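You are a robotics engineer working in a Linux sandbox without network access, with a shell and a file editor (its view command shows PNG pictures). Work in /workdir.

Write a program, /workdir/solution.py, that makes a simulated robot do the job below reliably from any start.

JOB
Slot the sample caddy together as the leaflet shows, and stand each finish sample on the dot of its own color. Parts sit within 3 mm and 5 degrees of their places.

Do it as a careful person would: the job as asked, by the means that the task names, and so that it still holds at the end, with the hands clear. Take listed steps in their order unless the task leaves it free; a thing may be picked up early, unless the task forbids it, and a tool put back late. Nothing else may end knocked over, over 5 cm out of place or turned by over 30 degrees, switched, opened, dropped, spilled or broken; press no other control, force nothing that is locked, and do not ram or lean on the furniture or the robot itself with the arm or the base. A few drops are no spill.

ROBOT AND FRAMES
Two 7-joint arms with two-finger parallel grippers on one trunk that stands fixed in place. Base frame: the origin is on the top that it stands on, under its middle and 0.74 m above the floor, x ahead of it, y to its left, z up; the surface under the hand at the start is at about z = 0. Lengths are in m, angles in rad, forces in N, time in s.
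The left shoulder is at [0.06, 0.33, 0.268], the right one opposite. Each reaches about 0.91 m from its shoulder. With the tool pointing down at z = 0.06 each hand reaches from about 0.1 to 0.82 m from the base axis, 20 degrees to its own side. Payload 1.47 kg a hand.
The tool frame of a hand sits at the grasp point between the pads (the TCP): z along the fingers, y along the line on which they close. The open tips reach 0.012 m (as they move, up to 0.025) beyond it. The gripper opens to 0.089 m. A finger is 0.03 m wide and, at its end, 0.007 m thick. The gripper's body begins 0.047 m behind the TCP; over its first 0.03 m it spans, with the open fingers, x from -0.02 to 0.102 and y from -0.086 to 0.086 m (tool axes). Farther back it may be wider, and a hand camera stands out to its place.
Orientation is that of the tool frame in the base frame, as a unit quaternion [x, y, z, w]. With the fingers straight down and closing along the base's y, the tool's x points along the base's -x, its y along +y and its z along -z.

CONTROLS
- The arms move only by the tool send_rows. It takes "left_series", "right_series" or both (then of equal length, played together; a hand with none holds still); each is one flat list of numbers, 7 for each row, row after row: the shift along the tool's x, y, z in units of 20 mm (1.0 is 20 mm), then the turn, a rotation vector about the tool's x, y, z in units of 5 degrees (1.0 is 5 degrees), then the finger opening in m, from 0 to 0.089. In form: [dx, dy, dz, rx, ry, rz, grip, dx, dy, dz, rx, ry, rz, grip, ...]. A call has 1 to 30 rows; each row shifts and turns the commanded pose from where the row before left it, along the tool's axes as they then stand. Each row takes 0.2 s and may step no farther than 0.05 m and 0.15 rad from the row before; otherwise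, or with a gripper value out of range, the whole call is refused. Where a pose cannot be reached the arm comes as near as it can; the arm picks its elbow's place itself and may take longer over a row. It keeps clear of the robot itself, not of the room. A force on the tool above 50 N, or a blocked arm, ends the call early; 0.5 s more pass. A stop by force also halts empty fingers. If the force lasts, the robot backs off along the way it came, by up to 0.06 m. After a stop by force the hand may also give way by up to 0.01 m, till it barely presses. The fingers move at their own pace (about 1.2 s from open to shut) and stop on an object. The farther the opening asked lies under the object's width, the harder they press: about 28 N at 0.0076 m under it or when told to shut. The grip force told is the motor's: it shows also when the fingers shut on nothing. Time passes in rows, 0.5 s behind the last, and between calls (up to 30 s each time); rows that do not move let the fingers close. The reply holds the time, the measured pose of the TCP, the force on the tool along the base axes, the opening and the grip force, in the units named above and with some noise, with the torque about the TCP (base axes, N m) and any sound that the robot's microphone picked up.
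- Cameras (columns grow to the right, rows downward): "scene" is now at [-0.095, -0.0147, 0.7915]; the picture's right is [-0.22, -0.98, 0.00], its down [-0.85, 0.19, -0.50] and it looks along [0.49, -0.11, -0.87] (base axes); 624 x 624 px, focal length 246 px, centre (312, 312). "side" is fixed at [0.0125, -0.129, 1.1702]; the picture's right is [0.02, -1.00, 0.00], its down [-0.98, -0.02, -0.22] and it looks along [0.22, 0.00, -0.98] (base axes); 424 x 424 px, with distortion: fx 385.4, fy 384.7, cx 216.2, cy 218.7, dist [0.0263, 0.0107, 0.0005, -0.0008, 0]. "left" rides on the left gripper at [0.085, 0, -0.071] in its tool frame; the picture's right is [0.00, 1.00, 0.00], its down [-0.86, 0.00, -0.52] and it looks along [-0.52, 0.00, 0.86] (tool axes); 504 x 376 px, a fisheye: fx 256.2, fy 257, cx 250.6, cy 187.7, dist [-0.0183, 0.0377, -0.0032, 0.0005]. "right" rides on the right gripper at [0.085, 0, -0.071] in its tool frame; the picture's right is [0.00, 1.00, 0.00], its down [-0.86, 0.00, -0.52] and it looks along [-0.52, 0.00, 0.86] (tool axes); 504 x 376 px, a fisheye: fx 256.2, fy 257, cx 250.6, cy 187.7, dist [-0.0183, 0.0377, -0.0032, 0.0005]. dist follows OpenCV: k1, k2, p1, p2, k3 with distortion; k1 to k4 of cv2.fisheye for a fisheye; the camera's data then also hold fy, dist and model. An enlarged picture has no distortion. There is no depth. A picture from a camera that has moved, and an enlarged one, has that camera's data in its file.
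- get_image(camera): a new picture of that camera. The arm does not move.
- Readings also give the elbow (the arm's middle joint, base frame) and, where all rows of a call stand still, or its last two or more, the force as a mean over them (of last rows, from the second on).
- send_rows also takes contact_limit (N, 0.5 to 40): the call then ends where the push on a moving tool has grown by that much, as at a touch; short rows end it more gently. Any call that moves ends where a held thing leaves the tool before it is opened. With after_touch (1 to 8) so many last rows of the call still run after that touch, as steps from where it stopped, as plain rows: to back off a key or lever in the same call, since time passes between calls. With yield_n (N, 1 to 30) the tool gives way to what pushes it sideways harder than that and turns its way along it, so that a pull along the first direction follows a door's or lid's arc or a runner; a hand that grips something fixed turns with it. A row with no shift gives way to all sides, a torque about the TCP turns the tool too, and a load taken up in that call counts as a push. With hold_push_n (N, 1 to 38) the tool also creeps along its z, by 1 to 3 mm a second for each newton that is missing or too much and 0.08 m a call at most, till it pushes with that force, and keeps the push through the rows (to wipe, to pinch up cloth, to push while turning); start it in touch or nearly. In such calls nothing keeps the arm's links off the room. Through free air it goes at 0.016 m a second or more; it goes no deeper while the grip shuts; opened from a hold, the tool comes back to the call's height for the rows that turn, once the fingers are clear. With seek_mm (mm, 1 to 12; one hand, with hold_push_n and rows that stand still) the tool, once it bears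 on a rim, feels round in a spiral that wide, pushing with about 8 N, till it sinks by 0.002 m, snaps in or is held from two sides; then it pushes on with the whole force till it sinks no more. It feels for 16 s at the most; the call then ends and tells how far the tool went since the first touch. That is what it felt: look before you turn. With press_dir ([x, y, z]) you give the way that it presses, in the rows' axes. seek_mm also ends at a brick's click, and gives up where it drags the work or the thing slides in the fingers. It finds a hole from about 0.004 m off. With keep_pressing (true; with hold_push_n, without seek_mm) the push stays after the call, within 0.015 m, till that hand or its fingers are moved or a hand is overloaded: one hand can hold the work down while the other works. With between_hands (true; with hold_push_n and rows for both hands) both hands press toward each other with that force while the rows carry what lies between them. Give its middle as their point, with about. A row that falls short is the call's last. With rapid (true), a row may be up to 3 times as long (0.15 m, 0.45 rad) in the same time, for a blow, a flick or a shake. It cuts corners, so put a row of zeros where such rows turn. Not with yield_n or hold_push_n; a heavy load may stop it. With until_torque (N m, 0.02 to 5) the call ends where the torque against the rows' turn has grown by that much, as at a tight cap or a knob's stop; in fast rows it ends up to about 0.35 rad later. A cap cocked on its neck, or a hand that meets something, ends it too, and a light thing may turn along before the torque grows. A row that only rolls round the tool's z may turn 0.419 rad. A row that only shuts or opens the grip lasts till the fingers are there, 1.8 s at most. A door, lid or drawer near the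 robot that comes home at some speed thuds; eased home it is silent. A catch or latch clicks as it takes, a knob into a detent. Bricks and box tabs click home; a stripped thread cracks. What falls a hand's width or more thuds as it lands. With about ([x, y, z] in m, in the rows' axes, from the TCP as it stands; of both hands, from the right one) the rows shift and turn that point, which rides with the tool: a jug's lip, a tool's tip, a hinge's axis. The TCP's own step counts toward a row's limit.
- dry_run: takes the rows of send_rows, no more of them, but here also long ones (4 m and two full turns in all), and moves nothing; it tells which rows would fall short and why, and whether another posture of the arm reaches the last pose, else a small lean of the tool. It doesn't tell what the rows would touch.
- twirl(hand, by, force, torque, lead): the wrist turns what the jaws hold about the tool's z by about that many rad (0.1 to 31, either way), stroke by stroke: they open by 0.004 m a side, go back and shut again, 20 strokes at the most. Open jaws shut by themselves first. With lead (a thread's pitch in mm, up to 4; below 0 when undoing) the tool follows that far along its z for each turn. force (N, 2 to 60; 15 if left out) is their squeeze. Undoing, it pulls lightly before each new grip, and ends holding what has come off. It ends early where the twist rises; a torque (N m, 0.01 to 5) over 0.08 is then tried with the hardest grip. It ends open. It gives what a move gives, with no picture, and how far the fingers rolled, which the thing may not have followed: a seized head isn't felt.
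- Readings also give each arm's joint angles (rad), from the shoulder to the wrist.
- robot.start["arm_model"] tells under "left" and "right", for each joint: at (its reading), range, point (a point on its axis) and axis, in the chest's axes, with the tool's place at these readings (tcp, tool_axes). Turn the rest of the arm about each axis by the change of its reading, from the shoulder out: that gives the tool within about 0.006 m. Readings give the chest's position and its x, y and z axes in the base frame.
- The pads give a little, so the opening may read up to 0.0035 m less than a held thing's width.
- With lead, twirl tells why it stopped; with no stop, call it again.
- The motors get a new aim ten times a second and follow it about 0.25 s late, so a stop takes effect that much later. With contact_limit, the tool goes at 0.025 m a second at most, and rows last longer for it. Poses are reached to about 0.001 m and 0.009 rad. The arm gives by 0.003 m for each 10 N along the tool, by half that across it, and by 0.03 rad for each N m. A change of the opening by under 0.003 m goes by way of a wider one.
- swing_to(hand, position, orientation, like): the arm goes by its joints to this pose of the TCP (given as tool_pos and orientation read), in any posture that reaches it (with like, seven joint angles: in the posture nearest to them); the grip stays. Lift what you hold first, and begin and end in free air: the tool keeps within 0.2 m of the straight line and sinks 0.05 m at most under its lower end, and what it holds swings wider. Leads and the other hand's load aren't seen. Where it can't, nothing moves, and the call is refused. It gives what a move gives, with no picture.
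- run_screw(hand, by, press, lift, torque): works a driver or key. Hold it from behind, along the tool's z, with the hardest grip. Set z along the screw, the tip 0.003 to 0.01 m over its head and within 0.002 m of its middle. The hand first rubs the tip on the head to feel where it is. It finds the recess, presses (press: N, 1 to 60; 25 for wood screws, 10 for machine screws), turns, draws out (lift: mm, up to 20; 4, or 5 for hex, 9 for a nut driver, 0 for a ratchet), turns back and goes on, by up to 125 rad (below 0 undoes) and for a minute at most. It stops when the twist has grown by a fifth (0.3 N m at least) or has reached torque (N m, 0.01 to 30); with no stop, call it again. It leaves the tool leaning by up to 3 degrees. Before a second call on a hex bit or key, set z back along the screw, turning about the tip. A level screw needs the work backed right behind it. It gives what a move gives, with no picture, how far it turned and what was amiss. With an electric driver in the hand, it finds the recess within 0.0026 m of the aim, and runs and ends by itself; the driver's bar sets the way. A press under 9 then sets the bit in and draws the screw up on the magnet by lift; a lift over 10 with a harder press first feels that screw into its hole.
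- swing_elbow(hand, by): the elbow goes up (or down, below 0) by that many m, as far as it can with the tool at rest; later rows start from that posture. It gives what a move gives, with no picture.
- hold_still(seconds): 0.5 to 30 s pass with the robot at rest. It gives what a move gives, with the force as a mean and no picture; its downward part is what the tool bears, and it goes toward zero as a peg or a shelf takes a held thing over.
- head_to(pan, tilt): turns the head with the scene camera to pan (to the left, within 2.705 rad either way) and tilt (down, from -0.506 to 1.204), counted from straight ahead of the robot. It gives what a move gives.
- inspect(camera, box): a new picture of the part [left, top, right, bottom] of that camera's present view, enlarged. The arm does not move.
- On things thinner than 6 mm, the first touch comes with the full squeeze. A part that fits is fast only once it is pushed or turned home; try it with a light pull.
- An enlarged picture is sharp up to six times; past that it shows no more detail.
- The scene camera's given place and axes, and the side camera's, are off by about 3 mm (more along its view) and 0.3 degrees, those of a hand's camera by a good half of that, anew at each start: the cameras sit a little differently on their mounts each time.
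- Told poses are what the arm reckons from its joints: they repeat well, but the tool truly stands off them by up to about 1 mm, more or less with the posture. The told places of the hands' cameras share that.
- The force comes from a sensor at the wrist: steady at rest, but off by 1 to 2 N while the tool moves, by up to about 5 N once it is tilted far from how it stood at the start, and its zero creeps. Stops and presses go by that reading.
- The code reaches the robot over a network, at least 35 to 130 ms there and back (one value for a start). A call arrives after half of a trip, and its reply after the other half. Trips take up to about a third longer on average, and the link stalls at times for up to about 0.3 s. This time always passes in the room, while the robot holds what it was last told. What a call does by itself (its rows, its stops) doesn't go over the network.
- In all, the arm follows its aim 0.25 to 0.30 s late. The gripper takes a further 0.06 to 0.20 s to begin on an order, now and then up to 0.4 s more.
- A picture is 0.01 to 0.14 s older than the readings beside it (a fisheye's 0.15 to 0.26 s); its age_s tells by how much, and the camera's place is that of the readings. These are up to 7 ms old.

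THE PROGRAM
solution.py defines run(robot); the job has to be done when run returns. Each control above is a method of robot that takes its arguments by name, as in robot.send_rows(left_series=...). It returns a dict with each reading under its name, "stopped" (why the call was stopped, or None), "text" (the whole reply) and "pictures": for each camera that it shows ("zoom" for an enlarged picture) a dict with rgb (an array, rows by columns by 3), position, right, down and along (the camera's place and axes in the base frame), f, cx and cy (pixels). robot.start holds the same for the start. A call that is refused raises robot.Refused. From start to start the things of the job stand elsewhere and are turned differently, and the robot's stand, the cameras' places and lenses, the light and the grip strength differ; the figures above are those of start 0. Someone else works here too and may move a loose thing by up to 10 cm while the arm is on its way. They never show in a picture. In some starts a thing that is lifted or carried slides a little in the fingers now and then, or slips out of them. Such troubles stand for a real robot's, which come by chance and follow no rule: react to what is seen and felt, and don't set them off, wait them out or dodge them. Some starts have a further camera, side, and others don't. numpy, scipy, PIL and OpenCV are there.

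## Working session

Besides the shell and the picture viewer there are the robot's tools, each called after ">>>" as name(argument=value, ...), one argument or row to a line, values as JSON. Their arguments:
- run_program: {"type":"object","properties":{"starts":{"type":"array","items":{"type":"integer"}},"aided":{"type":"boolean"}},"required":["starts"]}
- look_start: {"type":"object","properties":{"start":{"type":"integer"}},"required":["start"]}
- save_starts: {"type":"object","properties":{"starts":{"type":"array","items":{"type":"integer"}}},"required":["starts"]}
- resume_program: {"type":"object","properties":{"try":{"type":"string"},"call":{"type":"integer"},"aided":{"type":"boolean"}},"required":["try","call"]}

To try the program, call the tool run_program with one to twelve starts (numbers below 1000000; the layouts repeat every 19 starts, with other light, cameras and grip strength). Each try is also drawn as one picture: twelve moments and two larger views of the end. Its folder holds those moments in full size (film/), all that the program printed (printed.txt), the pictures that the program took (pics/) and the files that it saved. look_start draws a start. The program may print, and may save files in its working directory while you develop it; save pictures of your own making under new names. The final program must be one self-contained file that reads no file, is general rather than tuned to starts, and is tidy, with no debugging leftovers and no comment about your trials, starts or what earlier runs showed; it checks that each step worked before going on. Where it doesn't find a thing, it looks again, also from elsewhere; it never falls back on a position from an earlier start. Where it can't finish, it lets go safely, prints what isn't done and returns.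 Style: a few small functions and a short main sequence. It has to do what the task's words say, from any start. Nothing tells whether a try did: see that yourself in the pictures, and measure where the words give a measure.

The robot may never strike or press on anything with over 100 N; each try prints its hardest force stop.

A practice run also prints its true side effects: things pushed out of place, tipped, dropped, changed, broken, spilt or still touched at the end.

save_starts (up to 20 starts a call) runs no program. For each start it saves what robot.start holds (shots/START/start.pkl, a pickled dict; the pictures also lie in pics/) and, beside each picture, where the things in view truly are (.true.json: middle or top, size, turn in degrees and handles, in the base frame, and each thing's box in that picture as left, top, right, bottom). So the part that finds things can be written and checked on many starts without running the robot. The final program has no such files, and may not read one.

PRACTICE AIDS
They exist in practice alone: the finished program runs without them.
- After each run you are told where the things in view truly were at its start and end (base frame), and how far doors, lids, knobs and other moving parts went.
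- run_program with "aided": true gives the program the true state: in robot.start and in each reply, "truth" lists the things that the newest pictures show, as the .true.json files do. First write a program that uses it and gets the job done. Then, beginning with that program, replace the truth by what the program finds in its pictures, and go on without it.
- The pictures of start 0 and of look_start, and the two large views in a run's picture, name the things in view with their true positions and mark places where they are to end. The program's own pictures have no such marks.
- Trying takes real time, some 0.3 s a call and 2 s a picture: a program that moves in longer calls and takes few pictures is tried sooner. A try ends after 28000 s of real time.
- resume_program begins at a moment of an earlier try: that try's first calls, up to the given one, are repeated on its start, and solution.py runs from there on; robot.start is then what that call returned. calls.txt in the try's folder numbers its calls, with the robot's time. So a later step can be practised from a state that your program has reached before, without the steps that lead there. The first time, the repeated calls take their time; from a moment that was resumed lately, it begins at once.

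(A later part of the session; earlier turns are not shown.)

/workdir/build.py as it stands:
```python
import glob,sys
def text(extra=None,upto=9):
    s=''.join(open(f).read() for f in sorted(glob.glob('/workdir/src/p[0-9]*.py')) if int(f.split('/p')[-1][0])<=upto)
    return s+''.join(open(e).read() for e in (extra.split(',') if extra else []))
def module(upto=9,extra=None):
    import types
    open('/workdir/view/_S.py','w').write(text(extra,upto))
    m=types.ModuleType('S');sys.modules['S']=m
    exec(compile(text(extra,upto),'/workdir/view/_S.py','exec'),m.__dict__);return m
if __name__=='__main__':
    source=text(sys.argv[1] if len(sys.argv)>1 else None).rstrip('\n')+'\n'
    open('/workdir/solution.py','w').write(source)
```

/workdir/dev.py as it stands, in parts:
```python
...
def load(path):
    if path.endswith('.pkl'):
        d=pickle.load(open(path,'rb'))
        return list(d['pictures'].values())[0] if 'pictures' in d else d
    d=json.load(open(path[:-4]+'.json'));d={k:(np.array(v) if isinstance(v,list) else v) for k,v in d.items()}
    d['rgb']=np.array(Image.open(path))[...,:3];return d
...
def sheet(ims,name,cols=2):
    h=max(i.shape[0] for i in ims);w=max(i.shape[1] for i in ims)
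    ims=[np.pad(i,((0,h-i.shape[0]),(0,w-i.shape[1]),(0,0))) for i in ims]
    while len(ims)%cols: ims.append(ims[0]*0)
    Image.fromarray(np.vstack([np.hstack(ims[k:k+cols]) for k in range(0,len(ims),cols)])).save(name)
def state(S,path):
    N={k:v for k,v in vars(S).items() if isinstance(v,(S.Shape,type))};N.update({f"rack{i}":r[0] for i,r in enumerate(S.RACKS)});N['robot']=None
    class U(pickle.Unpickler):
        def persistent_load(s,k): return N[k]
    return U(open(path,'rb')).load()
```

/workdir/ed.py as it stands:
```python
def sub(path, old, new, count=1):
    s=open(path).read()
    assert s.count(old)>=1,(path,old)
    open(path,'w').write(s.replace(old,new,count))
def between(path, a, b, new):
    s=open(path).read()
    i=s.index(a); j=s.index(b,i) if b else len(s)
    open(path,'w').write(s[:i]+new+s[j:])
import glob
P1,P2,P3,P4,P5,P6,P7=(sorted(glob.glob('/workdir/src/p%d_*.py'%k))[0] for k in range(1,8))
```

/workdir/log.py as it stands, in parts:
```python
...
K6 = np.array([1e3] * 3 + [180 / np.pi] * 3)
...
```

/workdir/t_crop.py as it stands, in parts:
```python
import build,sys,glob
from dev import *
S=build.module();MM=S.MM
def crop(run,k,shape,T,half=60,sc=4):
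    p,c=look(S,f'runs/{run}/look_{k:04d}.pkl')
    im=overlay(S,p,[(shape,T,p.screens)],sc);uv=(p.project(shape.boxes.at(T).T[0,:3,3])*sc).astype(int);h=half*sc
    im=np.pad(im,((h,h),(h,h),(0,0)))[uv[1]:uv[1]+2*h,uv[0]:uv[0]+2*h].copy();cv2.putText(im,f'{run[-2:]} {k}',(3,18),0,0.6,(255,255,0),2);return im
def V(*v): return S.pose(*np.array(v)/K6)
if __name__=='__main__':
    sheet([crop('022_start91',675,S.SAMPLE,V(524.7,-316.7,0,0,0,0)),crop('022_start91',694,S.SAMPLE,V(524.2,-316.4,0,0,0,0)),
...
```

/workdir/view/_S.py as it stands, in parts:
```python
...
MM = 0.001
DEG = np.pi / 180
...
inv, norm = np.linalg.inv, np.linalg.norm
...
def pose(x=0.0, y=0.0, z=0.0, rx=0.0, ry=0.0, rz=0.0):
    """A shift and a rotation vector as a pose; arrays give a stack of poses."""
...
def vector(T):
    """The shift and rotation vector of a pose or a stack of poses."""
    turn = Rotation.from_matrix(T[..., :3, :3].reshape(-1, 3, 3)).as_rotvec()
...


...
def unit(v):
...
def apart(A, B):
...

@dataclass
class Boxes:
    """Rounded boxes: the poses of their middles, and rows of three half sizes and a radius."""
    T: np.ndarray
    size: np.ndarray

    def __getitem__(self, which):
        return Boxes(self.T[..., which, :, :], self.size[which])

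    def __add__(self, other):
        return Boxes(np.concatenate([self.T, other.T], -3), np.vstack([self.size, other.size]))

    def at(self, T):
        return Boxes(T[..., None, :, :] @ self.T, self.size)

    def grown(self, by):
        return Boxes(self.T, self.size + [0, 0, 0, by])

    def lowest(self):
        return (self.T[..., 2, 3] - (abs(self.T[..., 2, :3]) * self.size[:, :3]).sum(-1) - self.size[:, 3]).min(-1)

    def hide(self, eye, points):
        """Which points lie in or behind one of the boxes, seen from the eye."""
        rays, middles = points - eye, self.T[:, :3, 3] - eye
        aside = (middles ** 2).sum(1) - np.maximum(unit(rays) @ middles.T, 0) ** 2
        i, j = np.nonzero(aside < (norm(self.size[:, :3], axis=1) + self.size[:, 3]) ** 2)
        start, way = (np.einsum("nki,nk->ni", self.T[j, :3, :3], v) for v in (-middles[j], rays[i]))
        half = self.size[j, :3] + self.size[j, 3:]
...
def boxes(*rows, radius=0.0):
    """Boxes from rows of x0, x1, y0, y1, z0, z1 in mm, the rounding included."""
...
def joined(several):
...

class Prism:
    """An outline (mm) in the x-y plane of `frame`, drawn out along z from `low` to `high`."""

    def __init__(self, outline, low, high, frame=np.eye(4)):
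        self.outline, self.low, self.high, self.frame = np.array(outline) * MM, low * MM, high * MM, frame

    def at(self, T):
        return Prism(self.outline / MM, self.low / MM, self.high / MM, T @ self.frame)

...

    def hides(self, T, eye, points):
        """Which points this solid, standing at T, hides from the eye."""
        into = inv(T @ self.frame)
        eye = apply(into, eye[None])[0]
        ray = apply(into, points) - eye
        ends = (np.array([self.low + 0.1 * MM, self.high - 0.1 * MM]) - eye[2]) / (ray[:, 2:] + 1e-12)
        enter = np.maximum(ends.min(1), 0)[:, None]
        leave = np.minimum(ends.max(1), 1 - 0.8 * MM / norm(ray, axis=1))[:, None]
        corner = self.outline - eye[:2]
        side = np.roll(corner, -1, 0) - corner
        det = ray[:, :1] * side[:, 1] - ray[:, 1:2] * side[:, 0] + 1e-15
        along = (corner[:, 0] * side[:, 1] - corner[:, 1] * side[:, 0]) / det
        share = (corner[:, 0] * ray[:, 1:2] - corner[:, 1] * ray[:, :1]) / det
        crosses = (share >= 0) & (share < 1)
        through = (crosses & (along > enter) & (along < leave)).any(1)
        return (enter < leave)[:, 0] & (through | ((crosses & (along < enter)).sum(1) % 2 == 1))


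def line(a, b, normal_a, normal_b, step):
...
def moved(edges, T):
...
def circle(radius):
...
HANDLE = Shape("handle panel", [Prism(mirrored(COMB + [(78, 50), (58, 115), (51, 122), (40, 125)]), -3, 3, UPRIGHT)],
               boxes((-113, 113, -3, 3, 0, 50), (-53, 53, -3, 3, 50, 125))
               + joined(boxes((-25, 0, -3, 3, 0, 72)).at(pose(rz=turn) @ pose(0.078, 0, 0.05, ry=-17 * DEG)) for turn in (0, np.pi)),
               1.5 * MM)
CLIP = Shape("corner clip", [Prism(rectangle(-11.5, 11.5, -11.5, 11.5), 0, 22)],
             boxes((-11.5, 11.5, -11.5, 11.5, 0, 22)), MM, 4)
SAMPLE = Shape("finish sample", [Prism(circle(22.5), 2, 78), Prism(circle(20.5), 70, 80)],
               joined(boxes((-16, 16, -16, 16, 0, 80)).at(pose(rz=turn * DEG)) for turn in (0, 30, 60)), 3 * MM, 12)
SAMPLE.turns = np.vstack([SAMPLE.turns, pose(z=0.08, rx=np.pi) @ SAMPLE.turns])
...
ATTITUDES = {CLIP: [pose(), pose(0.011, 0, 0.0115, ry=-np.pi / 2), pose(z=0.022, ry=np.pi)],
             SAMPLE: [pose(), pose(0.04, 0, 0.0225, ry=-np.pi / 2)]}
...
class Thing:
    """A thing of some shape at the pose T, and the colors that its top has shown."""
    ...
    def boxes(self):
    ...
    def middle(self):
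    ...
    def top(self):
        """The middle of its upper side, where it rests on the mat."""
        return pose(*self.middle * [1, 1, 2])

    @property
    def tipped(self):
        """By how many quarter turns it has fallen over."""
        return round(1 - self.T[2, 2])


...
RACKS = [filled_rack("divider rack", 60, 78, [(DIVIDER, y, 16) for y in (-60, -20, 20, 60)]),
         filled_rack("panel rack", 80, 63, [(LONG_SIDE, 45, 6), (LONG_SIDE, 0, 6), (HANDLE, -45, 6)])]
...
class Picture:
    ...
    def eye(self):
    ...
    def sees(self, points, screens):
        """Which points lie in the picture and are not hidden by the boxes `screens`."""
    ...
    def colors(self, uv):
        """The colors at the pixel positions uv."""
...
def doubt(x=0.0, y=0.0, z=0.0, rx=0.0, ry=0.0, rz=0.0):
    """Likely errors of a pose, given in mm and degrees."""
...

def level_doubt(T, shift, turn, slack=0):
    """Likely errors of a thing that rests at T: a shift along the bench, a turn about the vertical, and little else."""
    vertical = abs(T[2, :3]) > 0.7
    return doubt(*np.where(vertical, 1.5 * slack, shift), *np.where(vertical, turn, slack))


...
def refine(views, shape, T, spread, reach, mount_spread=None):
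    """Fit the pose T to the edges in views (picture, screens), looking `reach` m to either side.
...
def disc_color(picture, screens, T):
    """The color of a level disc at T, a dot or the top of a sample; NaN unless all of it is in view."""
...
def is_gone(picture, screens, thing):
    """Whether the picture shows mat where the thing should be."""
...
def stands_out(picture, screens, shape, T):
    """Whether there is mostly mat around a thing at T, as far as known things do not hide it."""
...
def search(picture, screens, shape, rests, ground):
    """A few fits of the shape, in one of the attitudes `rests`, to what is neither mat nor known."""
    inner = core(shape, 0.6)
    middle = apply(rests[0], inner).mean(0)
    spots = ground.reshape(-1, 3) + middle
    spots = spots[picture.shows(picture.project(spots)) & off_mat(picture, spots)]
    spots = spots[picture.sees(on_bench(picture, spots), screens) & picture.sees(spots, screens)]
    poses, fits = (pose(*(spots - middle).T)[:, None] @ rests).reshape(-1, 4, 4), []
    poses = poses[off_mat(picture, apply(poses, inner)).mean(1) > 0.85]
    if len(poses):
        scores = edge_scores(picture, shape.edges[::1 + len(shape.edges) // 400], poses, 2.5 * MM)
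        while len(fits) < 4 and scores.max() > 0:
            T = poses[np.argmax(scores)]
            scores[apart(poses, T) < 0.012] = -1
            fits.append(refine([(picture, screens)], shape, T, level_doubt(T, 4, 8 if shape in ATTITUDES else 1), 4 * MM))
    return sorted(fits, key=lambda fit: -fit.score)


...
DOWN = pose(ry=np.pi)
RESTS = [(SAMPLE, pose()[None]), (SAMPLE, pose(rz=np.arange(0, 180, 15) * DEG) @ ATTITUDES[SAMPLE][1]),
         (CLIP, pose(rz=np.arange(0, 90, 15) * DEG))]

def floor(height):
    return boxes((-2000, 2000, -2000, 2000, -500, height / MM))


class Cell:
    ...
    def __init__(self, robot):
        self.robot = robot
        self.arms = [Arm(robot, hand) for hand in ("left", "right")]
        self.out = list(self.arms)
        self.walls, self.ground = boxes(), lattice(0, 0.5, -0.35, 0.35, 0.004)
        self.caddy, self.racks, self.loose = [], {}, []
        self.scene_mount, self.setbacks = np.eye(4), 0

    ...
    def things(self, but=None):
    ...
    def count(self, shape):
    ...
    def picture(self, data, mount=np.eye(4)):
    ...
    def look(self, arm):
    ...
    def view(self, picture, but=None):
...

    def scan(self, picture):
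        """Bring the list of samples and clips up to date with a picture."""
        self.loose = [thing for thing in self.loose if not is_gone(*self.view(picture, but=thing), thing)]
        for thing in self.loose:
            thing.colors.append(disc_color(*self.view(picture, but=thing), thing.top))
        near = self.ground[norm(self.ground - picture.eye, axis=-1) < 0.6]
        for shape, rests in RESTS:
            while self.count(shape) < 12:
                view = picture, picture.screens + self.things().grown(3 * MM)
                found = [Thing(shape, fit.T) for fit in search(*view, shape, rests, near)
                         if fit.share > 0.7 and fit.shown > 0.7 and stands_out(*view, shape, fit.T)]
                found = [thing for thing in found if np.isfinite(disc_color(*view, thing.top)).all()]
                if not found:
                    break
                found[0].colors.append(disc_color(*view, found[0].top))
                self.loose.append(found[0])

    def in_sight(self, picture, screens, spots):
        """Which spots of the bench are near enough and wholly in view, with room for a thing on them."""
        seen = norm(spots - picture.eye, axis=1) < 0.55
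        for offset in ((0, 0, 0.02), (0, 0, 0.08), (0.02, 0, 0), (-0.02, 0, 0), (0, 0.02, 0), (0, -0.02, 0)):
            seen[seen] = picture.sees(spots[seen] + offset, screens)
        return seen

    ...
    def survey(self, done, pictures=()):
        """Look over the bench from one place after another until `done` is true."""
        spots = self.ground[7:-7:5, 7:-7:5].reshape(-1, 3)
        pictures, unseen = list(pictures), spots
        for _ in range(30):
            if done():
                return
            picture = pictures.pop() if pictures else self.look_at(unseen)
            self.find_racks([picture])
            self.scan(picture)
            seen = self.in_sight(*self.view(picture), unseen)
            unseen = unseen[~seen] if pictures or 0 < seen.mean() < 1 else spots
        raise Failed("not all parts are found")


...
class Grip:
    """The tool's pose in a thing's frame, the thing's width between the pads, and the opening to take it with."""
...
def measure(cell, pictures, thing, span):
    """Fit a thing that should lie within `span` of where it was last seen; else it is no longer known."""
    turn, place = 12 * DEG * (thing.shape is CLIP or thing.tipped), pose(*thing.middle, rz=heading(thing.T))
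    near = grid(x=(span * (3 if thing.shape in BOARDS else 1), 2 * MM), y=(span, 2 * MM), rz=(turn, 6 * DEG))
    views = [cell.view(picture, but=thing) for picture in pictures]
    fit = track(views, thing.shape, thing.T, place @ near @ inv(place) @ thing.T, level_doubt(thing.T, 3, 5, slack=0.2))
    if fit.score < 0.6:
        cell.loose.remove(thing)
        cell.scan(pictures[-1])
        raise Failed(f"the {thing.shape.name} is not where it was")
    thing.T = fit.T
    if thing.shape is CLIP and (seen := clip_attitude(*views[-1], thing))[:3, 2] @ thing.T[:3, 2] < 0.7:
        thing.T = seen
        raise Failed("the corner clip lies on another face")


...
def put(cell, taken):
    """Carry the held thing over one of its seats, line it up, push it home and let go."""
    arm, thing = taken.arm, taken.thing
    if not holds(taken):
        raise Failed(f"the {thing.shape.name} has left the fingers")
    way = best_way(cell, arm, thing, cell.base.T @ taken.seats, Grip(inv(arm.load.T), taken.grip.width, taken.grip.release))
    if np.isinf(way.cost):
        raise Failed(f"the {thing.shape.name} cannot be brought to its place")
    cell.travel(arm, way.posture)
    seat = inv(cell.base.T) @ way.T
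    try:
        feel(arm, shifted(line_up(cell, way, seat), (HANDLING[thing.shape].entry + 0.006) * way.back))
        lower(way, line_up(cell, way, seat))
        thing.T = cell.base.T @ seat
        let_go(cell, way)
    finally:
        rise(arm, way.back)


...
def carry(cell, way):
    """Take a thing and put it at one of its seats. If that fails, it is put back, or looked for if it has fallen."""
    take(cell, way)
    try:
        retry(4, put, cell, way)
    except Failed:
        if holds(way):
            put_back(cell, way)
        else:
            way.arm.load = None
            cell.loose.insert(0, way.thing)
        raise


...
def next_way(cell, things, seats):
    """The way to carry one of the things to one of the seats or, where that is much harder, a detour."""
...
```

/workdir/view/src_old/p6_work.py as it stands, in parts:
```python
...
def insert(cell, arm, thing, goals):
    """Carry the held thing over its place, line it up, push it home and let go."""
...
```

View /workdir/view/x.png

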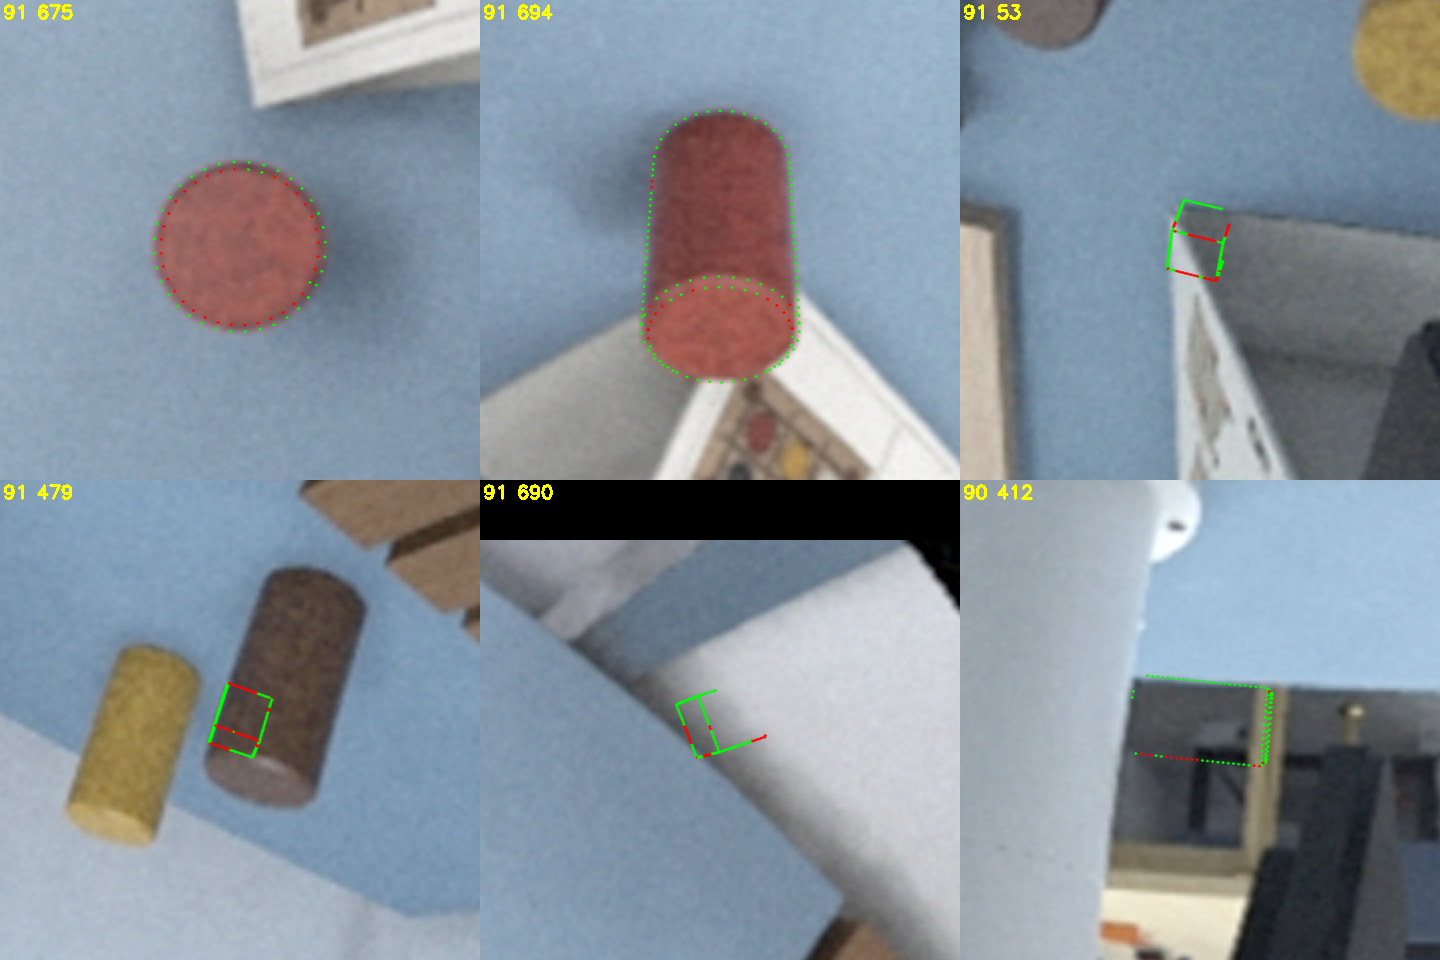

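```bash
cd /workdir && python3 - <<'EOF'
from ed import *
between(P1,"class Prism:","    def hides",'''@dataclass
class Prism:
    """An outline (mm) in the x-y plane of `frame`, drawn out along z from `low` to `high`.

    The rows of `rim` tell how far outward and endward the two faces at its rims are turned."""
    outline: list
    low: float
    high: float
    frame: np.ndarray = field(default_factory=pose)
    rim: tuple = ((1, 0), (0, 1))

    def at(self, T):
        return replace(self, frame=T @ self.frame)

    def edges(self, step):
        """Rows of point, tangent and the normals of both faces."""
        corners, low, high = np.array(self.outline) * MM, self.low * MM, self.high * MM
        sides = np.roll(corners, -1, 0) - corners
        normals = np.c_[unit(sides)[:, ::-1] * [1, -1], np.zeros(len(sides))]
        rows = []
        for i, (a, side) in enumerate(zip(corners, sides)):
            for end, way in ((low, -1), (high, 1)):
                rows += line([*a, end], [*(a + side), end], *unit(np.dot(self.rim, [normals[i], [0, 0, way]])), step)
            rows += line([*a, low], [*a, high], normals[i - 1], normals[i], step)
        return moved(np.array(rows), self.frame)

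''')
sub(P1,"np.array([self.low + 0.1 * MM, self.high - 0.1 * MM])","np.array([self.low + 0.1, self.high - 0.1]) * MM")
sub(P1,"corner = self.outline - eye[:2]","corner = np.array(self.outline) * MM - eye[:2]")
sub(P1,"""[Prism(circle(22.5), 2, 78), Prism(circle(20.5), 70, 80)],
""","""[Prism(circle(22.5), 2, 78, rim=((1, 0), (1, 1))),
                                 Prism(circle(20.5), 0, 80, rim=((1, 1), (0, 1)))],
""")
sub(P1,"return round(1 - self.T[2, 2])","return round(np.arccos(np.clip(self.T[2, 2], -1, 1)) / (np.pi / 2))")
EOF
cat > t_x.py <<'EOF'
from t_crop import *
import importlib,types
old=types.ModuleType('O');sys.modules['O']=old
exec(''.join(open(f).read() for f in sorted(glob.glob('view/src_021b/p*.py'))),old.__dict__)
print(len(S.SAMPLE.edges),len(old.SAMPLE.edges),abs(S.HANDLE.edges-old.HANDLE.edges).max(),abs(S.RACKS[1][0].edges-old.RACKS[1][0].edges).max())
rows=[]
for run in ('022_start91','021_start72','022_start88'):
  for f in sorted(glob.glob(f'runs/{run}/look_*.pkl'))[10::3]:
    p,c=look(S,f)
    if not p.fisheye: continue
    for t in c.loose:
        if t.shape is S.SAMPLE and not t.tipped and p.sees(t.middle[None],p.screens)[0] and np.linalg.norm(p.eye-t.middle)<0.45:
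            v=[c.view(p,but=t)];a=S.refine(v,S.SAMPLE,t.T,S.level_doubt(t.T,3,5,0.2),2*MM);b=old.refine(v,old.SAMPLE,t.T,S.level_doubt(t.T,3,5,0.2),2*MM)
            if a.shown>0.7 and max(a.share,b.share)>0.45: rows.append((np.linalg.norm(p.eye-t.middle),np.degrees(np.arcsin(S.unit(p.eye-t.middle)[2])),a.share,b.share,S.apart(a.T,b.T)*1e3))
rows=np.array(rows);print(len(rows))
for lo,hi in ((0,45),(45,60),(60,75),(75,82),(82,90)):
    for near in (1,0):
        r=rows[(rows[:,1]>lo)&(rows[:,1]<=hi)&((rows[:,0]<0.2)==near)]
        if len(r): print(lo,hi,'near' if near else 'far',len(r),'new',np.percentile(r[:,2],[5,50]),'old',np.percentile(r[:,3],[5,50]),'moved',np.percentile(r[:,4],[50,95]))
sheet([crop('022_start91',675,S.SAMPLE,V(524.7,-316.7,0,0,0,0)),crop('022_start91',694,S.SAMPLE,V(524.2,-316.4,0,0,0,0))],'view/x.png',2)
EOF
OMP_NUM_THREADS=1 python3 t_x.py
```

```text
2016 1152 1.1102230246251565e-16 1.1102230246251565e-16
74
0 45 far 25 new [0.91 0.97] old [0.87 0.96] moved [0.03 1.76]
45 60 near 1 new [0.97 0.97] old [0.87 0.87] moved [0. 0.]
45 60 far 16 new [0.91 0.97] old [0.87 0.94] moved [0.   0.01]
60 75 near 7 new [0.92 0.96] old [0.79 0.88] moved [0.   0.01]
60 75 far 19 new [0.73 0.97] old [0.7  0.84] moved [0.   0.01]
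75 82 near 2 new [0.97 0.97] old [0.73 0.78] moved [0. 0.]
75 82 far 3 new [0.79 0.92] old [0.73 0.78] moved [0. 0.]
82 90 far 1 new [0.92 0.92] old [0.84 0.84] moved [0. 0.]
```

```bash
cd /workdir && python3 - <<'EOF'
from ed import *
sub(P1,"""[Prism(circle(22.5), 2, 78, rim=((1, 0), (1, 1))),
                                 Prism(circle(20.5), 0, 80, rim=((1, 1), (0, 1)))],
""","""[Prism(circle(22.5), 2, 78, rim=((1, 0), (1, 1)))]
               + [Prism(circle(20.5), low, low + 3, rim=((1, 1), (0, 1))) for low in (0, 77)],
""")
EOF
cat > t_x.py <<'EOF'
from t_crop import *
import re
allc=[]
for d in sorted(glob.glob('runs/02[12]*/')):
    fs=sorted(glob.glob(d+'state_07_*'))
    if not fs: continue
    c,pl=state(S,fs[0])
    cols=[np.array(t.colors) for t in c.loose if t.shape is S.CLIP]
    first=np.array([x[0] for x in cols]);a=np.vstack(cols);a=a[np.isfinite(a).all(1)]
    print(d,len(cols),'first r-b',first[:,0]-first[:,2],'light',first.mean(1),'all r-b',np.percentile(a[:,0]-a[:,2],[0,5,50,100]))
for run,k,v in (('022_start91',53,(546.71,134.51,0,0,0,82.18)),('022_start91',479,(625.14,321.93,0,0,0,20.47)),('022_start91',690,(728.9,-559.25,0,0,0,51.8))):
    p,c=look(S,f'runs/{run}/look_{k:04d}.pkl');col=S.disc_color(p,S.boxes(),S.Thing(S.CLIP,V(*v)).top);print(col,col[0]-col[2])
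EOF
OMP_NUM_THREADS=1 python3 t_x.py
```

```text
runs/021_start72/ 5 first r-b [0.55 0.59 0.31 0.46 0.4 ] light [-0.24 -0.44  0.24 -0.31 -0.16] all r-b [0.1  0.3  0.46 0.59]
runs/021_start73/ 4 first r-b [0.41 0.51 0.53 0.56] light [-0.16 -0.18 -0.34 -0.27] all r-b [0.23 0.31 0.42 0.64]
runs/021_start74/ 4 first r-b [0.42 0.47 0.53 0.56] light [-0.18 -0.25 -0.39 -0.5 ] all r-b [0.21 0.33 0.52 0.63]
runs/021_start75/ 4 first r-b [0.57 0.49 0.48 0.54] light [-0.24 -0.28 -0.29 -0.45] all r-b [0.4  0.41 0.49 0.59]
runs/021_start76/ 4 first r-b [0.51 0.46 0.66 0.51] light [-0.17 -0.13 -0.5  -0.48] all r-b [0.41 0.46 0.51 0.66]
runs/021_start77/ 4 first r-b [0.52 0.48 0.38 0.44] light [-0.26 -0.38 -0.26 -0.36] all r-b [0.37 0.38 0.45 0.55]
runs/021_start78/ 4 first r-b [0.47 0.55 0.54 0.56] light [-0.22 -0.24 -0.43 -0.54] all r-b [0.38 0.41 0.52 0.58]
runs/021_start79/ 4 first r-b [0.53 0.47 0.5  0.55] light [-0.24 -0.16 -0.3  -0.27] all r-b [0.39 0.42 0.5  0.57]
runs/021_start80/ 4 first r-b [0.48 0.56 0.39 0.49] light [-0.13 -0.2  -0.23 -0.27] all r-b [0.37 0.4  0.48 0.58]
runs/021_start81/ 4 first r-b [0.52 0.44 0.58 0.48] light [-0.31 -0.4  -0.35 -0.5 ] all r-b [0.33 0.38 0.51 0.64]
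runs/021_start82/ 4 first r-b [0.52 0.52 0.52 0.55] light [-0.27 -0.23 -0.23 -0.25] all r-b [0.33 0.38 0.46 0.55]
runs/021_start83/ 4 first r-b [0.58 0.53 0.53 0.49] light [-0.25 -0.22 -0.51 -0.44] all r-b [0.38 0.42 0.5  0.58]
runs/022_start84/ 4 first r-b [0.54 0.49 0.41 0.52] light [-0.42 -0.34 -0.16 -0.46] all r-b [0.36 0.37 0.48 0.55]
runs/022_start85/ 4 first r-b [0.48 0.5  0.6  0.49] light [-0.2  -0.22 -0.33 -0.28] all r-b [0.43 0.44 0.52 0.6 ]
runs/022_start86/ 4 first r-b [0.41 0.47 0.51 0.49] light [-0.54 -0.51 -0.48 -0.25] all r-b [0.35 0.37 0.44 0.54]
runs/022_start87/ 4 first r-b [0.53 0.58 0.52 0.49] light [-0.29 -0.32 -0.3  -0.29] all r-b [0.36 0.38 0.49 0.63]
runs/022_start88/ 4 first r-b [0.49 0.45 0.42 0.51] light [-0.16 -0.28 -0.33 -0.44] all r-b [0.32 0.32 0.49 0.55]
runs/022_start90/ 5 first r-b [0.56 0.42 0.45 0.51 0.31] light [-0.28 -0.11 -0.26 -0.13 -0.09] all r-b [0.07 0.25 0.5  0.57]
runs/022_start91/ 5 first r-b [0.47 0.47 0.5  0.47 0.27] light [-0.3  -0.31 -0.35 -0.39 -0.1 ] all r-b [0.27 0.29 0.46 0.57]
[ 0.04 -0.11 -0.24] 0.27057195
[-0.38 -0.75 -1.01] 0.62572885
[ 0.09 -0.05 -0.16] 0.2465105
```

```bash
cd /workdir && python3 - <<'EOF'
from ed import *
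between(P5,"RESTS = [","\n\ndef floor",'''STANDING = [(SAMPLE, pose()[None]), (CLIP, pose(rz=np.arange(0, 90, 15) * DEG))]
PROPPED = pose(z=0.036, ry=-68 * DEG) @ pose(z=-0.04)
FALLEN = [(SAMPLE, pose(rz=np.arange(0, 180, 15) * DEG) @ ATTITUDES[SAMPLE][1]),
          (SAMPLE, pose(rz=np.arange(0, 360, 15) * DEG) @ PROPPED)]
''')
sub(P5,"self.scene_mount, self.setbacks = np.eye(4), 0","self.scene_mount, self.setbacks, self.rests = np.eye(4), 0, STANDING")
between(P5,"    def scan(","    def in_sight",'''    def discover(self, picture, shape, rests):
        """A sample or a wooden clip in the picture that is not known yet."""
        view = picture, picture.screens + self.things().grown(3 * MM)
        for fit in search(*view, shape, rests, self.ground[norm(self.ground - picture.eye, axis=-1) < 0.6]):
            color = disc_color(*view, Thing(shape, fit.T).top)
            is_likely = color[0] - color[2] > (0.34 if shape is CLIP else -np.inf)
            if is_likely and fit.share > 0.7 and fit.shown > 0.7 and stands_out(*view, shape, fit.T):
                return Thing(shape, fit.T, [color])

    def scan(self, picture):
        """Bring the list of samples and clips up to date with a picture."""
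        self.loose = [thing for thing in self.loose if not is_gone(*self.view(picture, but=thing), thing)]
        for thing in self.loose:
            thing.colors.append(disc_color(*self.view(picture, but=thing), thing.top))
        for shape, rests in self.rests:
            while self.count(shape) < 12 and (thing := self.discover(picture, shape, rests)):
                self.loose.append(thing)

''')
sub(P5,"""        for _ in range(30):
            if done():
                return
""","""        for looks in range(30):
            if done():
                return
            if looks > 12:
                self.rests = STANDING + FALLEN
""")
sub(P6,"""            cell.loose.insert(0, way.thing)
""","""            cell.loose.insert(0, way.thing)
            cell.rests = STANDING + FALLEN
""")
sub(P6,"Grip(inv(arm.load.T), taken.grip.width, taken.grip.release))","replace(taken.grip, opening=taken.grip.release))")
sub(P1,"""        \"\"\"The middle of its upper side, where it rests on the mat.\"\"\"
        return pose(*self.middle * [1, 1, 2])
""","""        \"\"\"The middle of a clip's or a sample's upper side.\"\"\"
        return pose(*self.middle + [0, 0, 0.011 if self.shape is CLIP else 0.0225 if self.tipped else 0.04])
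""")
between(P2,"def level_doubt","@dataclass\nclass Fit",'''def rest_doubt(thing, shift, turn, slack=0):
    """Likely errors of a resting thing: a shift along the bench, a turn about the vertical and, unless it can be
    propped on something, little else."""
    vertical = abs(thing.T[2, :3]) > 0.7
    slack = 3 if thing.shape is SAMPLE and thing.tipped else slack
    return doubt(*np.where(vertical, 1.5 * slack, shift), *np.where(vertical, turn, slack))


''')
sub(P4,"""            fits.append(refine([(picture, screens)], shape, T, level_doubt(T, 4, 8 if shape in ATTITUDES else 1), 4 * MM))""",
"""            spread = rest_doubt(Thing(shape, T), 4, 8 if shape in ATTITUDES else 1)
            fits.append(refine([(picture, screens)], shape, T, spread, 4 * MM))""")
sub(P6,"level_doubt(thing.T, 3, 5, slack=0.2)","rest_doubt(thing, 3, 5, slack=0.2)")
EOF
cat > t_x.py <<'EOF'
from t_crop import *
import time
def test(run,lo,hi,P):
  for f in sorted(glob.glob(f'runs/{run}/look_*.pkl')):
    k=int(f[-8:-4])
    if not lo<=k<=hi: continue
    p,c=look(S,f)
    if not p.fisheye: continue
    c.loose=[t for t in c.loose if np.linalg.norm(t.middle-P)>0.05];n=len(c.loose);c.rests=S.STANDING+S.FALLEN
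    old=list(c.loose);t0=time.time();c.scan(p)
    best=[]
    view=p,p.screens+S.joined([t.boxes for t in old+c.caddy]+list(c.racks.values())).grown(3*MM)
    for sh,r in c.rests:
        fs=[x for x in S.search(*view,sh,r,c.ground[np.linalg.norm(c.ground-P,axis=-1)<0.06]) if np.linalg.norm(S.Thing(sh,x.T).middle-P)<0.015]
        best.append(f'{fs[0].share:.2f}/{fs[0].shown:.2f}/{int(S.stands_out(*view,sh,fs[0].T))}' if fs else '-')
    if p.sees(np.array([P]),S.boxes())[0] and np.linalg.norm(p.eye-P)<0.6: print(k,f'{np.linalg.norm(p.eye-P):.2f} {time.time()-t0:.1f}s',best,[(t.shape.name[:6],t.middle*1e3,t.T[:3,2]) for t in c.loose if t not in old])
test('022_start85',636,900,np.array((0.595,0.134,0.038)))
test('022_start87',259,900,np.array((0.037,0.056,0.011)))
c,places=state(S,glob.glob('runs/022_start87/state_08_*')[0])
for a in c.arms: a.dead_ends=np.zeros((0,7))
t=[t for t in c.loose if t.shape is S.CLIP and abs(t.T[0,3]-0.118)<0.01][0];t.T=S.pose(0.037,0.056,rz=np.radians(-43))
try: w=S.next_way(c,[t],places[0].T@t.shape.turns);print(w.cost,w.arm.hand,S.vector(w.grip.T@S.inv(S.DOWN))*K6)
except S.Failed as e: print(e)
EOF
OMP_NUM_THREADS=1 python3 t_x.py
```

```text
639 0.31 1.4s ['0.35/0.96/0', '-', '-', '0.95/0.82/1'] [('finish', array([592.74, 128.75,  19.94]), array([ 0.97, -0.26, -0.  ]))]
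643 0.50 1.8s ['0.50/0.49/1', '-', '-', '0.60/0.51/1'] []
662 0.58 4.4s ['-', '-', '-', '-'] []
665 0.42 1.1s ['-', '-', '-', '-'] []
671 0.60 4.5s ['-', '-', '-', '-'] []
688 0.43 2.0s ['0.30/0.74/1', '-', '-', '0.69/0.80/1'] [('finish', array([594.13, 113.84,  24.91]), array([ 0.76, -0.65,  0.04]))]
696 0.43 4.1s ['-', '-', '-', '-'] []
703 0.57 0.3s ['-', '-', '-', '-'] []
719 0.58 1.8s ['0.30/0.99/1', '-', '0.48/0.80/1', '0.37/0.81/1'] []
723 0.50 2.0s ['0.42/0.51/1', '-', '-', '-'] []
742 0.51 2.5s ['0.33/0.87/1', '-', '0.83/0.83/1', '0.97/0.83/1'] [('finish', array([592.76, 141.96,  26.1 ]), array([-0.97, -0.24, -0.02]))]
746 0.29 1.5s ['0.33/0.97/1', '-', '0.86/0.72/1', '0.95/0.99/1'] [('finish', array([596.33, 135.64,  24.86]), array([-1.  ,  0.02,  0.07]))]
749 0.15 1.4s ['0.18/0.97/1', '-', '-', '0.82/0.94/1'] [('finish', array([594.75, 134.22,  40.5 ]), array([ 0.88, -0.07,  0.47]))]
770 0.50 1.9s ['0.50/0.46/1', '-', '-', '-'] []
773 0.58 2.5s ['0.26/0.99/1', '-', '-', '0.99/0.92/1'] [('finish', array([596.32, 140.32,  43.39]), array([ 0.88, -0.27,  0.39]))]
780 0.36 3.9s ['0.38/0.99/1', '-', '0.25/0.95/1', '-'] []
794 0.58 2.6s ['0.33/0.94/1', '-', '-', '0.99/0.85/1'] [('finish', array([593.86, 139.21,  36.52]), array([ 0.87, -0.07,  0.49]))]
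802 0.46 2.1s ['0.37/0.91/1', '-', '0.72/0.84/1', '0.97/0.75/1'] [('finish', array([592.82, 127.74,  25.77]), array([ 0.95, -0.3 ,  0.06]))]
840 0.58 1.4s ['0.42/0.99/1', '-', '0.49/0.79/1', '0.76/0.89/1'] [('finish', array([586.58, 133.86,  34.22]), array([-0.54,  0.74,  0.4 ]))]
843 0.52 0.5s ['-', '-', '-', '-'] []
853 0.46 1.9s ['0.37/0.99/1', '-', '0.32/0.83/1', '0.98/0.98/1'] [('finish', array([593.09, 133.73,  37.26]), array([ 0.9 , -0.14,  0.4 ]))]
878 0.27 1.7s ['0.34/0.89/0', '-', '0.62/0.71/1', '0.96/0.83/1'] [('finish', array([594.35, 134.89,  32.4 ]), array([ 0.9 , -0.06,  0.43]))]
262 0.40 7.0s ['-', '0.82/0.64/1', '-', '-'] []
269 0.54 5.3s ['-', '0.99/0.66/1', '-', '-'] []
277 0.56 3.7s ['-', '0.99/0.50/1', '-', '-'] []
297 0.44 1.4s ['-', '-', '-', '-'] []
304 0.51 2.2s ['-', '0.96/0.81/1', '-', '-'] []
321 0.41 3.2s ['-', '0.91/0.66/1', '-', '-'] []
333 0.44 5.4s ['-', '0.54/0.49/1', '-', '-'] []
344 0.57 0.1s ['-', '-', '-', '-'] []
349 0.52 2.1s ['-', '0.95/0.78/1', '-', '-'] []
363 0.45 1.3s ['-', '0.63/0.57/1', '-', '-'] []
369 0.55 0.7s ['-', '-', '-', '-'] []
376 0.56 5.8s ['-', '0.87/0.82/1', '-', '-'] []
383 0.42 4.8s ['-', '0.92/0.66/1', '-', '-'] []
no grip serves for the corner clip
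```

```bash
cd /workdir && ls && wc -l src/*.py && cat build.py && cat log.py
```

```text
__pycache__
build.py
cam.py
dev.py
drop.py
e1.py
e2.py
e3.py
e4.py
e5.py
ed.py
ev.sh
exp.py
fake.py
kin.py
lg.sh
log.py
m2.py
ov.py
pics
rect.py
runs
sheet.py
shots
solution.py
src
start0
t1.py
t2.py
t3.py
t4.py
t5.py
t6.py
t7.py
t_bench.py
t_cal.py
t_col.py
t_crop.py
t_crops.py
t_dir.py
t_held.py
t_lying.py
t_map.py
t_notch.py
t_plan.py
t_reg.py
t_samp.py
t_scan.py
t_seat.py
t_seat2.py
t_slip.py
t_time.py
t_x.py
truth.py
view
  310 src/p1_geometry.py
  202 src/p2_vision.py
  253 src/p3_arm.py
  123 src/p4_bench.py
  237 src/p5_cell.py
  296 src/p6_work.py
  140 src/p7_job.py
 1561 total
import glob,sys
def text(extra=None,upto=9):
    s=''.join(open(f).read() for f in sorted(glob.glob('/workdir/src/p[0-9]*.py')) if int(f.split('/p')[-1][0])<=upto)
    return s+''.join(open(e).read() for e in (extra.split(',') if extra else []))
def module(upto=9,extra=None):
    import types
    open('/workdir/view/_S.py','w').write(text(extra,upto))
    m=types.ModuleType('S');sys.modules['S']=m
    exec(compile(text(extra,upto),'/workdir/view/_S.py','exec'),m.__dict__);return m
if __name__=='__main__':
    source=text(sys.argv[1] if len(sys.argv)>1 else None).rstrip('\n')+'\n'
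    open('/workdir/solution.py','w').write(source)


# ---- development logging
import time, pickle
np.set_printoptions(suppress=True, precision=2, linewidth=220)
K6 = np.array([1e3] * 3 + [180 / np.pi] * 3)
NCALL = [0]
LOG = []
TRUTH = {}
GUARD = 1900
def say(*a):
    LOG.append(f"{time.process_time():.0f} #{NCALL[0]} " + " ".join(str(x) for x in a))
    open("log.txt", "a").write(LOG[-1] + "\n")
class Spy:
    def __init__(s, robot): s.robot, s.start, s.Refused = robot, robot.start, robot.Refused
    def __getattr__(s, name):
        def f(**k):
            try: r = getattr(s.robot, name)(**k)
            except s.Refused as e:
                say("REFUSED (FAILED-like)", name, {a: np.round(b, 3).tolist() if isinstance(b, list) else b for a, b in k.items()}, e); raise
            NCALL[0] += 1
            if r.get("clock", 0) > GUARD:
                print("GUARD"); summary(); raise SystemExit("guard")
            for t in r.get("truth") or []: TRUTH[t["name"], tuple(t["centre"])] = t
            if name in ("send_rows", "swing_to"):
                h = k.get("hand") or ("left" if "left_series" in k else "right")
                extra = [l for l in r["text"].split("\n") if not l.startswith(("left_", "right_", "left joints", "right joints", "clock", "chest", "head", "truth", "stopped"))]
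                say("   ", name, h, r["clock"], np.array(r[h + "_tool_pos"]) * 1e3, "F", r[h + "_ft_force"], "gap", r[h + "_finger_gap"], r[h + "_finger_force"],
                    {a: b for a, b in k.items() if not a.endswith("series") and a not in ("hand", "position", "orientation", "like")} or "", (r["stopped"] or "").replace("the force on the tool changed by as much as was asked; the commanded pose now lies on the row's line, as far along as the tool got", "touch"), " | ".join(extra)[:300])
            elif name in ("get_image", "inspect"): say("    picture", k["camera"])
            return r
        return f
def wrap(owner, name, show):
    old = owner[name] if isinstance(owner, dict) else getattr(owner, name)
    def new(*a, **k):
        try: out = old(*a, **k)
        except Failed as e:
            say(name, "FAILED", e); raise
        m = show(out, *a, **k)
        if m is not None: say(name, m)
        return out
    if isinstance(owner, dict): owner[name] = new
    else: setattr(owner, name, new)
def fitstr(f): return f"{vector(f.T) * K6} share {f.share:.2f} shown {f.shown:.2f}"
wrap(globals(), "search", lambda f, p, s, shape, *a: f"{shape.name} {fitstr(f[0])}" if f and f[0].share > 0.4 else None)
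def dump(p, cell, *a):
    pickle.dump(dict(data=p.data, T=p.T, mat=p.mat, screens=(p.screens.T, p.screens.size), caddy=[(t.shape.name, t.T) for t in cell.caddy],
                     loose=[(t.shape.name, t.T, list(t.colors)) for t in cell.loose], racks={s.name: (b.T, b.size) for s, b in cell.racks.items()},
                     bench=getattr(cell, "bench", None), ground=cell.ground[[0, -1]][:, [0, -1]], walls=(cell.walls.T, cell.walls.size),
                     load={a.hand: a.load and (a.load.shape.name, a.load.T) for a in cell.arms}, tools={a.hand: a.tool for a in cell.arms}, q={a.hand: a.q for a in cell.arms}), open(f"look_{NCALL[0]:04d}.pkl", "wb"))
wrap(Cell, "picture", dump)
wrap(globals(), "is_gone", lambda g, p, s, t: f"{t.shape.name} {t.T[:3, 3] * 1e3}" if g else None)
wrap(Cell, "calibrate", lambda o, c, a: f"{a.hand} base {vector(c.caddy[0].T) * K6} mount {vector(a.mount) * K6}")
wrap(globals(), "take", lambda o, c, w: None)
_take = take
def take(c, w):
    t = w.thing
    say(f"plan {t.shape.name} at {t.middle * 1e3} tipped {t.tipped} axis {t.T[:3, 2]} arm {w.arm.hand} grip {vector(w.grip.T @ inv(DOWN)) * K6} q {w.posture} cost {w.cost:.0f}", (t.color, np.isfinite(t.colors).all(1).sum()) if t.shape is SAMPLE else "")
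    return _take(c, w)
_refine = refine
def refine(views, shape, T, *a):
    f = _refine(views, shape, T, *a)
    import sys
    who = sys._getframe(1).f_code.co_name
    if who not in ("search", "locate"): say("  refine", who, shape.name, fitstr(f), f"close {f.closeness:.2f} moved", vector(inv(T) @ f.T) * K6)
    return f
wrap(globals(), "locate", lambda f, v, shape, poses, *a: f"{shape.name} {fitstr(f)} close {f.closeness:.2f} moved {vector(inv(poses[len(poses) // 2]) @ f.T) * K6}")
wrap(globals(), "line_up", lambda T, c, w, seat: f"tool off home {vector(inv(T) @ w.arm.tool) * K6} lag {vector(inv(w.arm.aim) @ w.arm.tool) * K6}")
wrap(globals(), "lower", lambda ok, w, home: f"off {(w.arm.tool - home)[:3, 3] * 1e3}")
wrap(globals(), "is_seated", lambda ok, *a: f"{ok}" if ok else "no (FAILED-like)")
wrap(globals(), "put", lambda o, c, w: f"done at {w.thing.middle * 1e3} tipped {w.thing.tipped}")
wrap(globals(), "put_back", lambda *a: "done")
wrap(globals(), "clip_attitude", lambda T, p, s, t: f"{t.T[:3, 2]} -> {T[:3, 2]}")
wrap(globals(), "next_way", lambda w, c, things, seats: None if w.seats is seats else "RELAY FAILED-like")
_between = between_pads
def between_pads(T, nominal):
    import sys
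    f, out = sys._getframe(1), _between(T, nominal)
    if f.f_code.co_name == "measure_held" and corners_apart(f.f_locals["shape"], out, nominal) > 3 * MM: say("SLID (FAILED-like)", f.f_locals["shape"].name, vector(inv(nominal) @ out) * K6)
    return out
wrap(Cell, "survey", lambda *a: None)
wrap(Cell, "calibrate_scene", lambda o, c, p: f"{vector(c.scene_mount) * K6}")
wrap(globals(), "prepare", lambda o, c, places: "\n" + "\n".join([f"{t.shape.name} {(vector(t.T) * K6)[[0, 1, 5]]} {t.color if t.shape is SAMPLE else ''}" for t in c.loose] + [f"dot {p.color}" for p in places[11:]]))
NAMED = {k: v for k, v in list(globals().items()) if isinstance(v, Shape) or isinstance(v, type) and v.__module__ == Shape.__module__}
NAMED.update({f"rack{i}": r[0] for i, r in enumerate(RACKS)})
class Packer(pickle.Pickler):
    def persistent_id(s, o):
        if isinstance(o, Spy): return "robot"
        if isinstance(o, (Shape, type)): return next((k for k, v in NAMED.items() if v is o), None)
class Unpacker(pickle.Unpickler):
    def persistent_load(s, k): return NAMED[k]
_fill = fill
def fill(c, places):
    say("=====", 17 - len(places), places[0].shape.name)
    Packer(open(f"state_{17 - len(places):02d}_{NCALL[0]}.pkl", "wb")).dump((c, places))
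    return _fill(c, places)
RESUME = None
_run = run
def run(robot):
    if RESUME:
        global Cell, leaflet_places, prepare
        NAMED["robot"] = Spy(robot)
        cell, places = Unpacker(open(RESUME, "rb")).load()
        NCALL[0] = int(RESUME[:-4].split("_")[-1])
        Cell, leaflet_places, prepare = (lambda r: cell), (lambda: places), (lambda *a: None)
    _run(Spy(robot))
    summary()
def summary():
    print("calls", NCALL, "cpu", round(time.process_time()), *[l[:110] for l in LOG if "FAILED" in l and "SLID" not in l][:SHOW], sep="\n")
SHOW = 12
```

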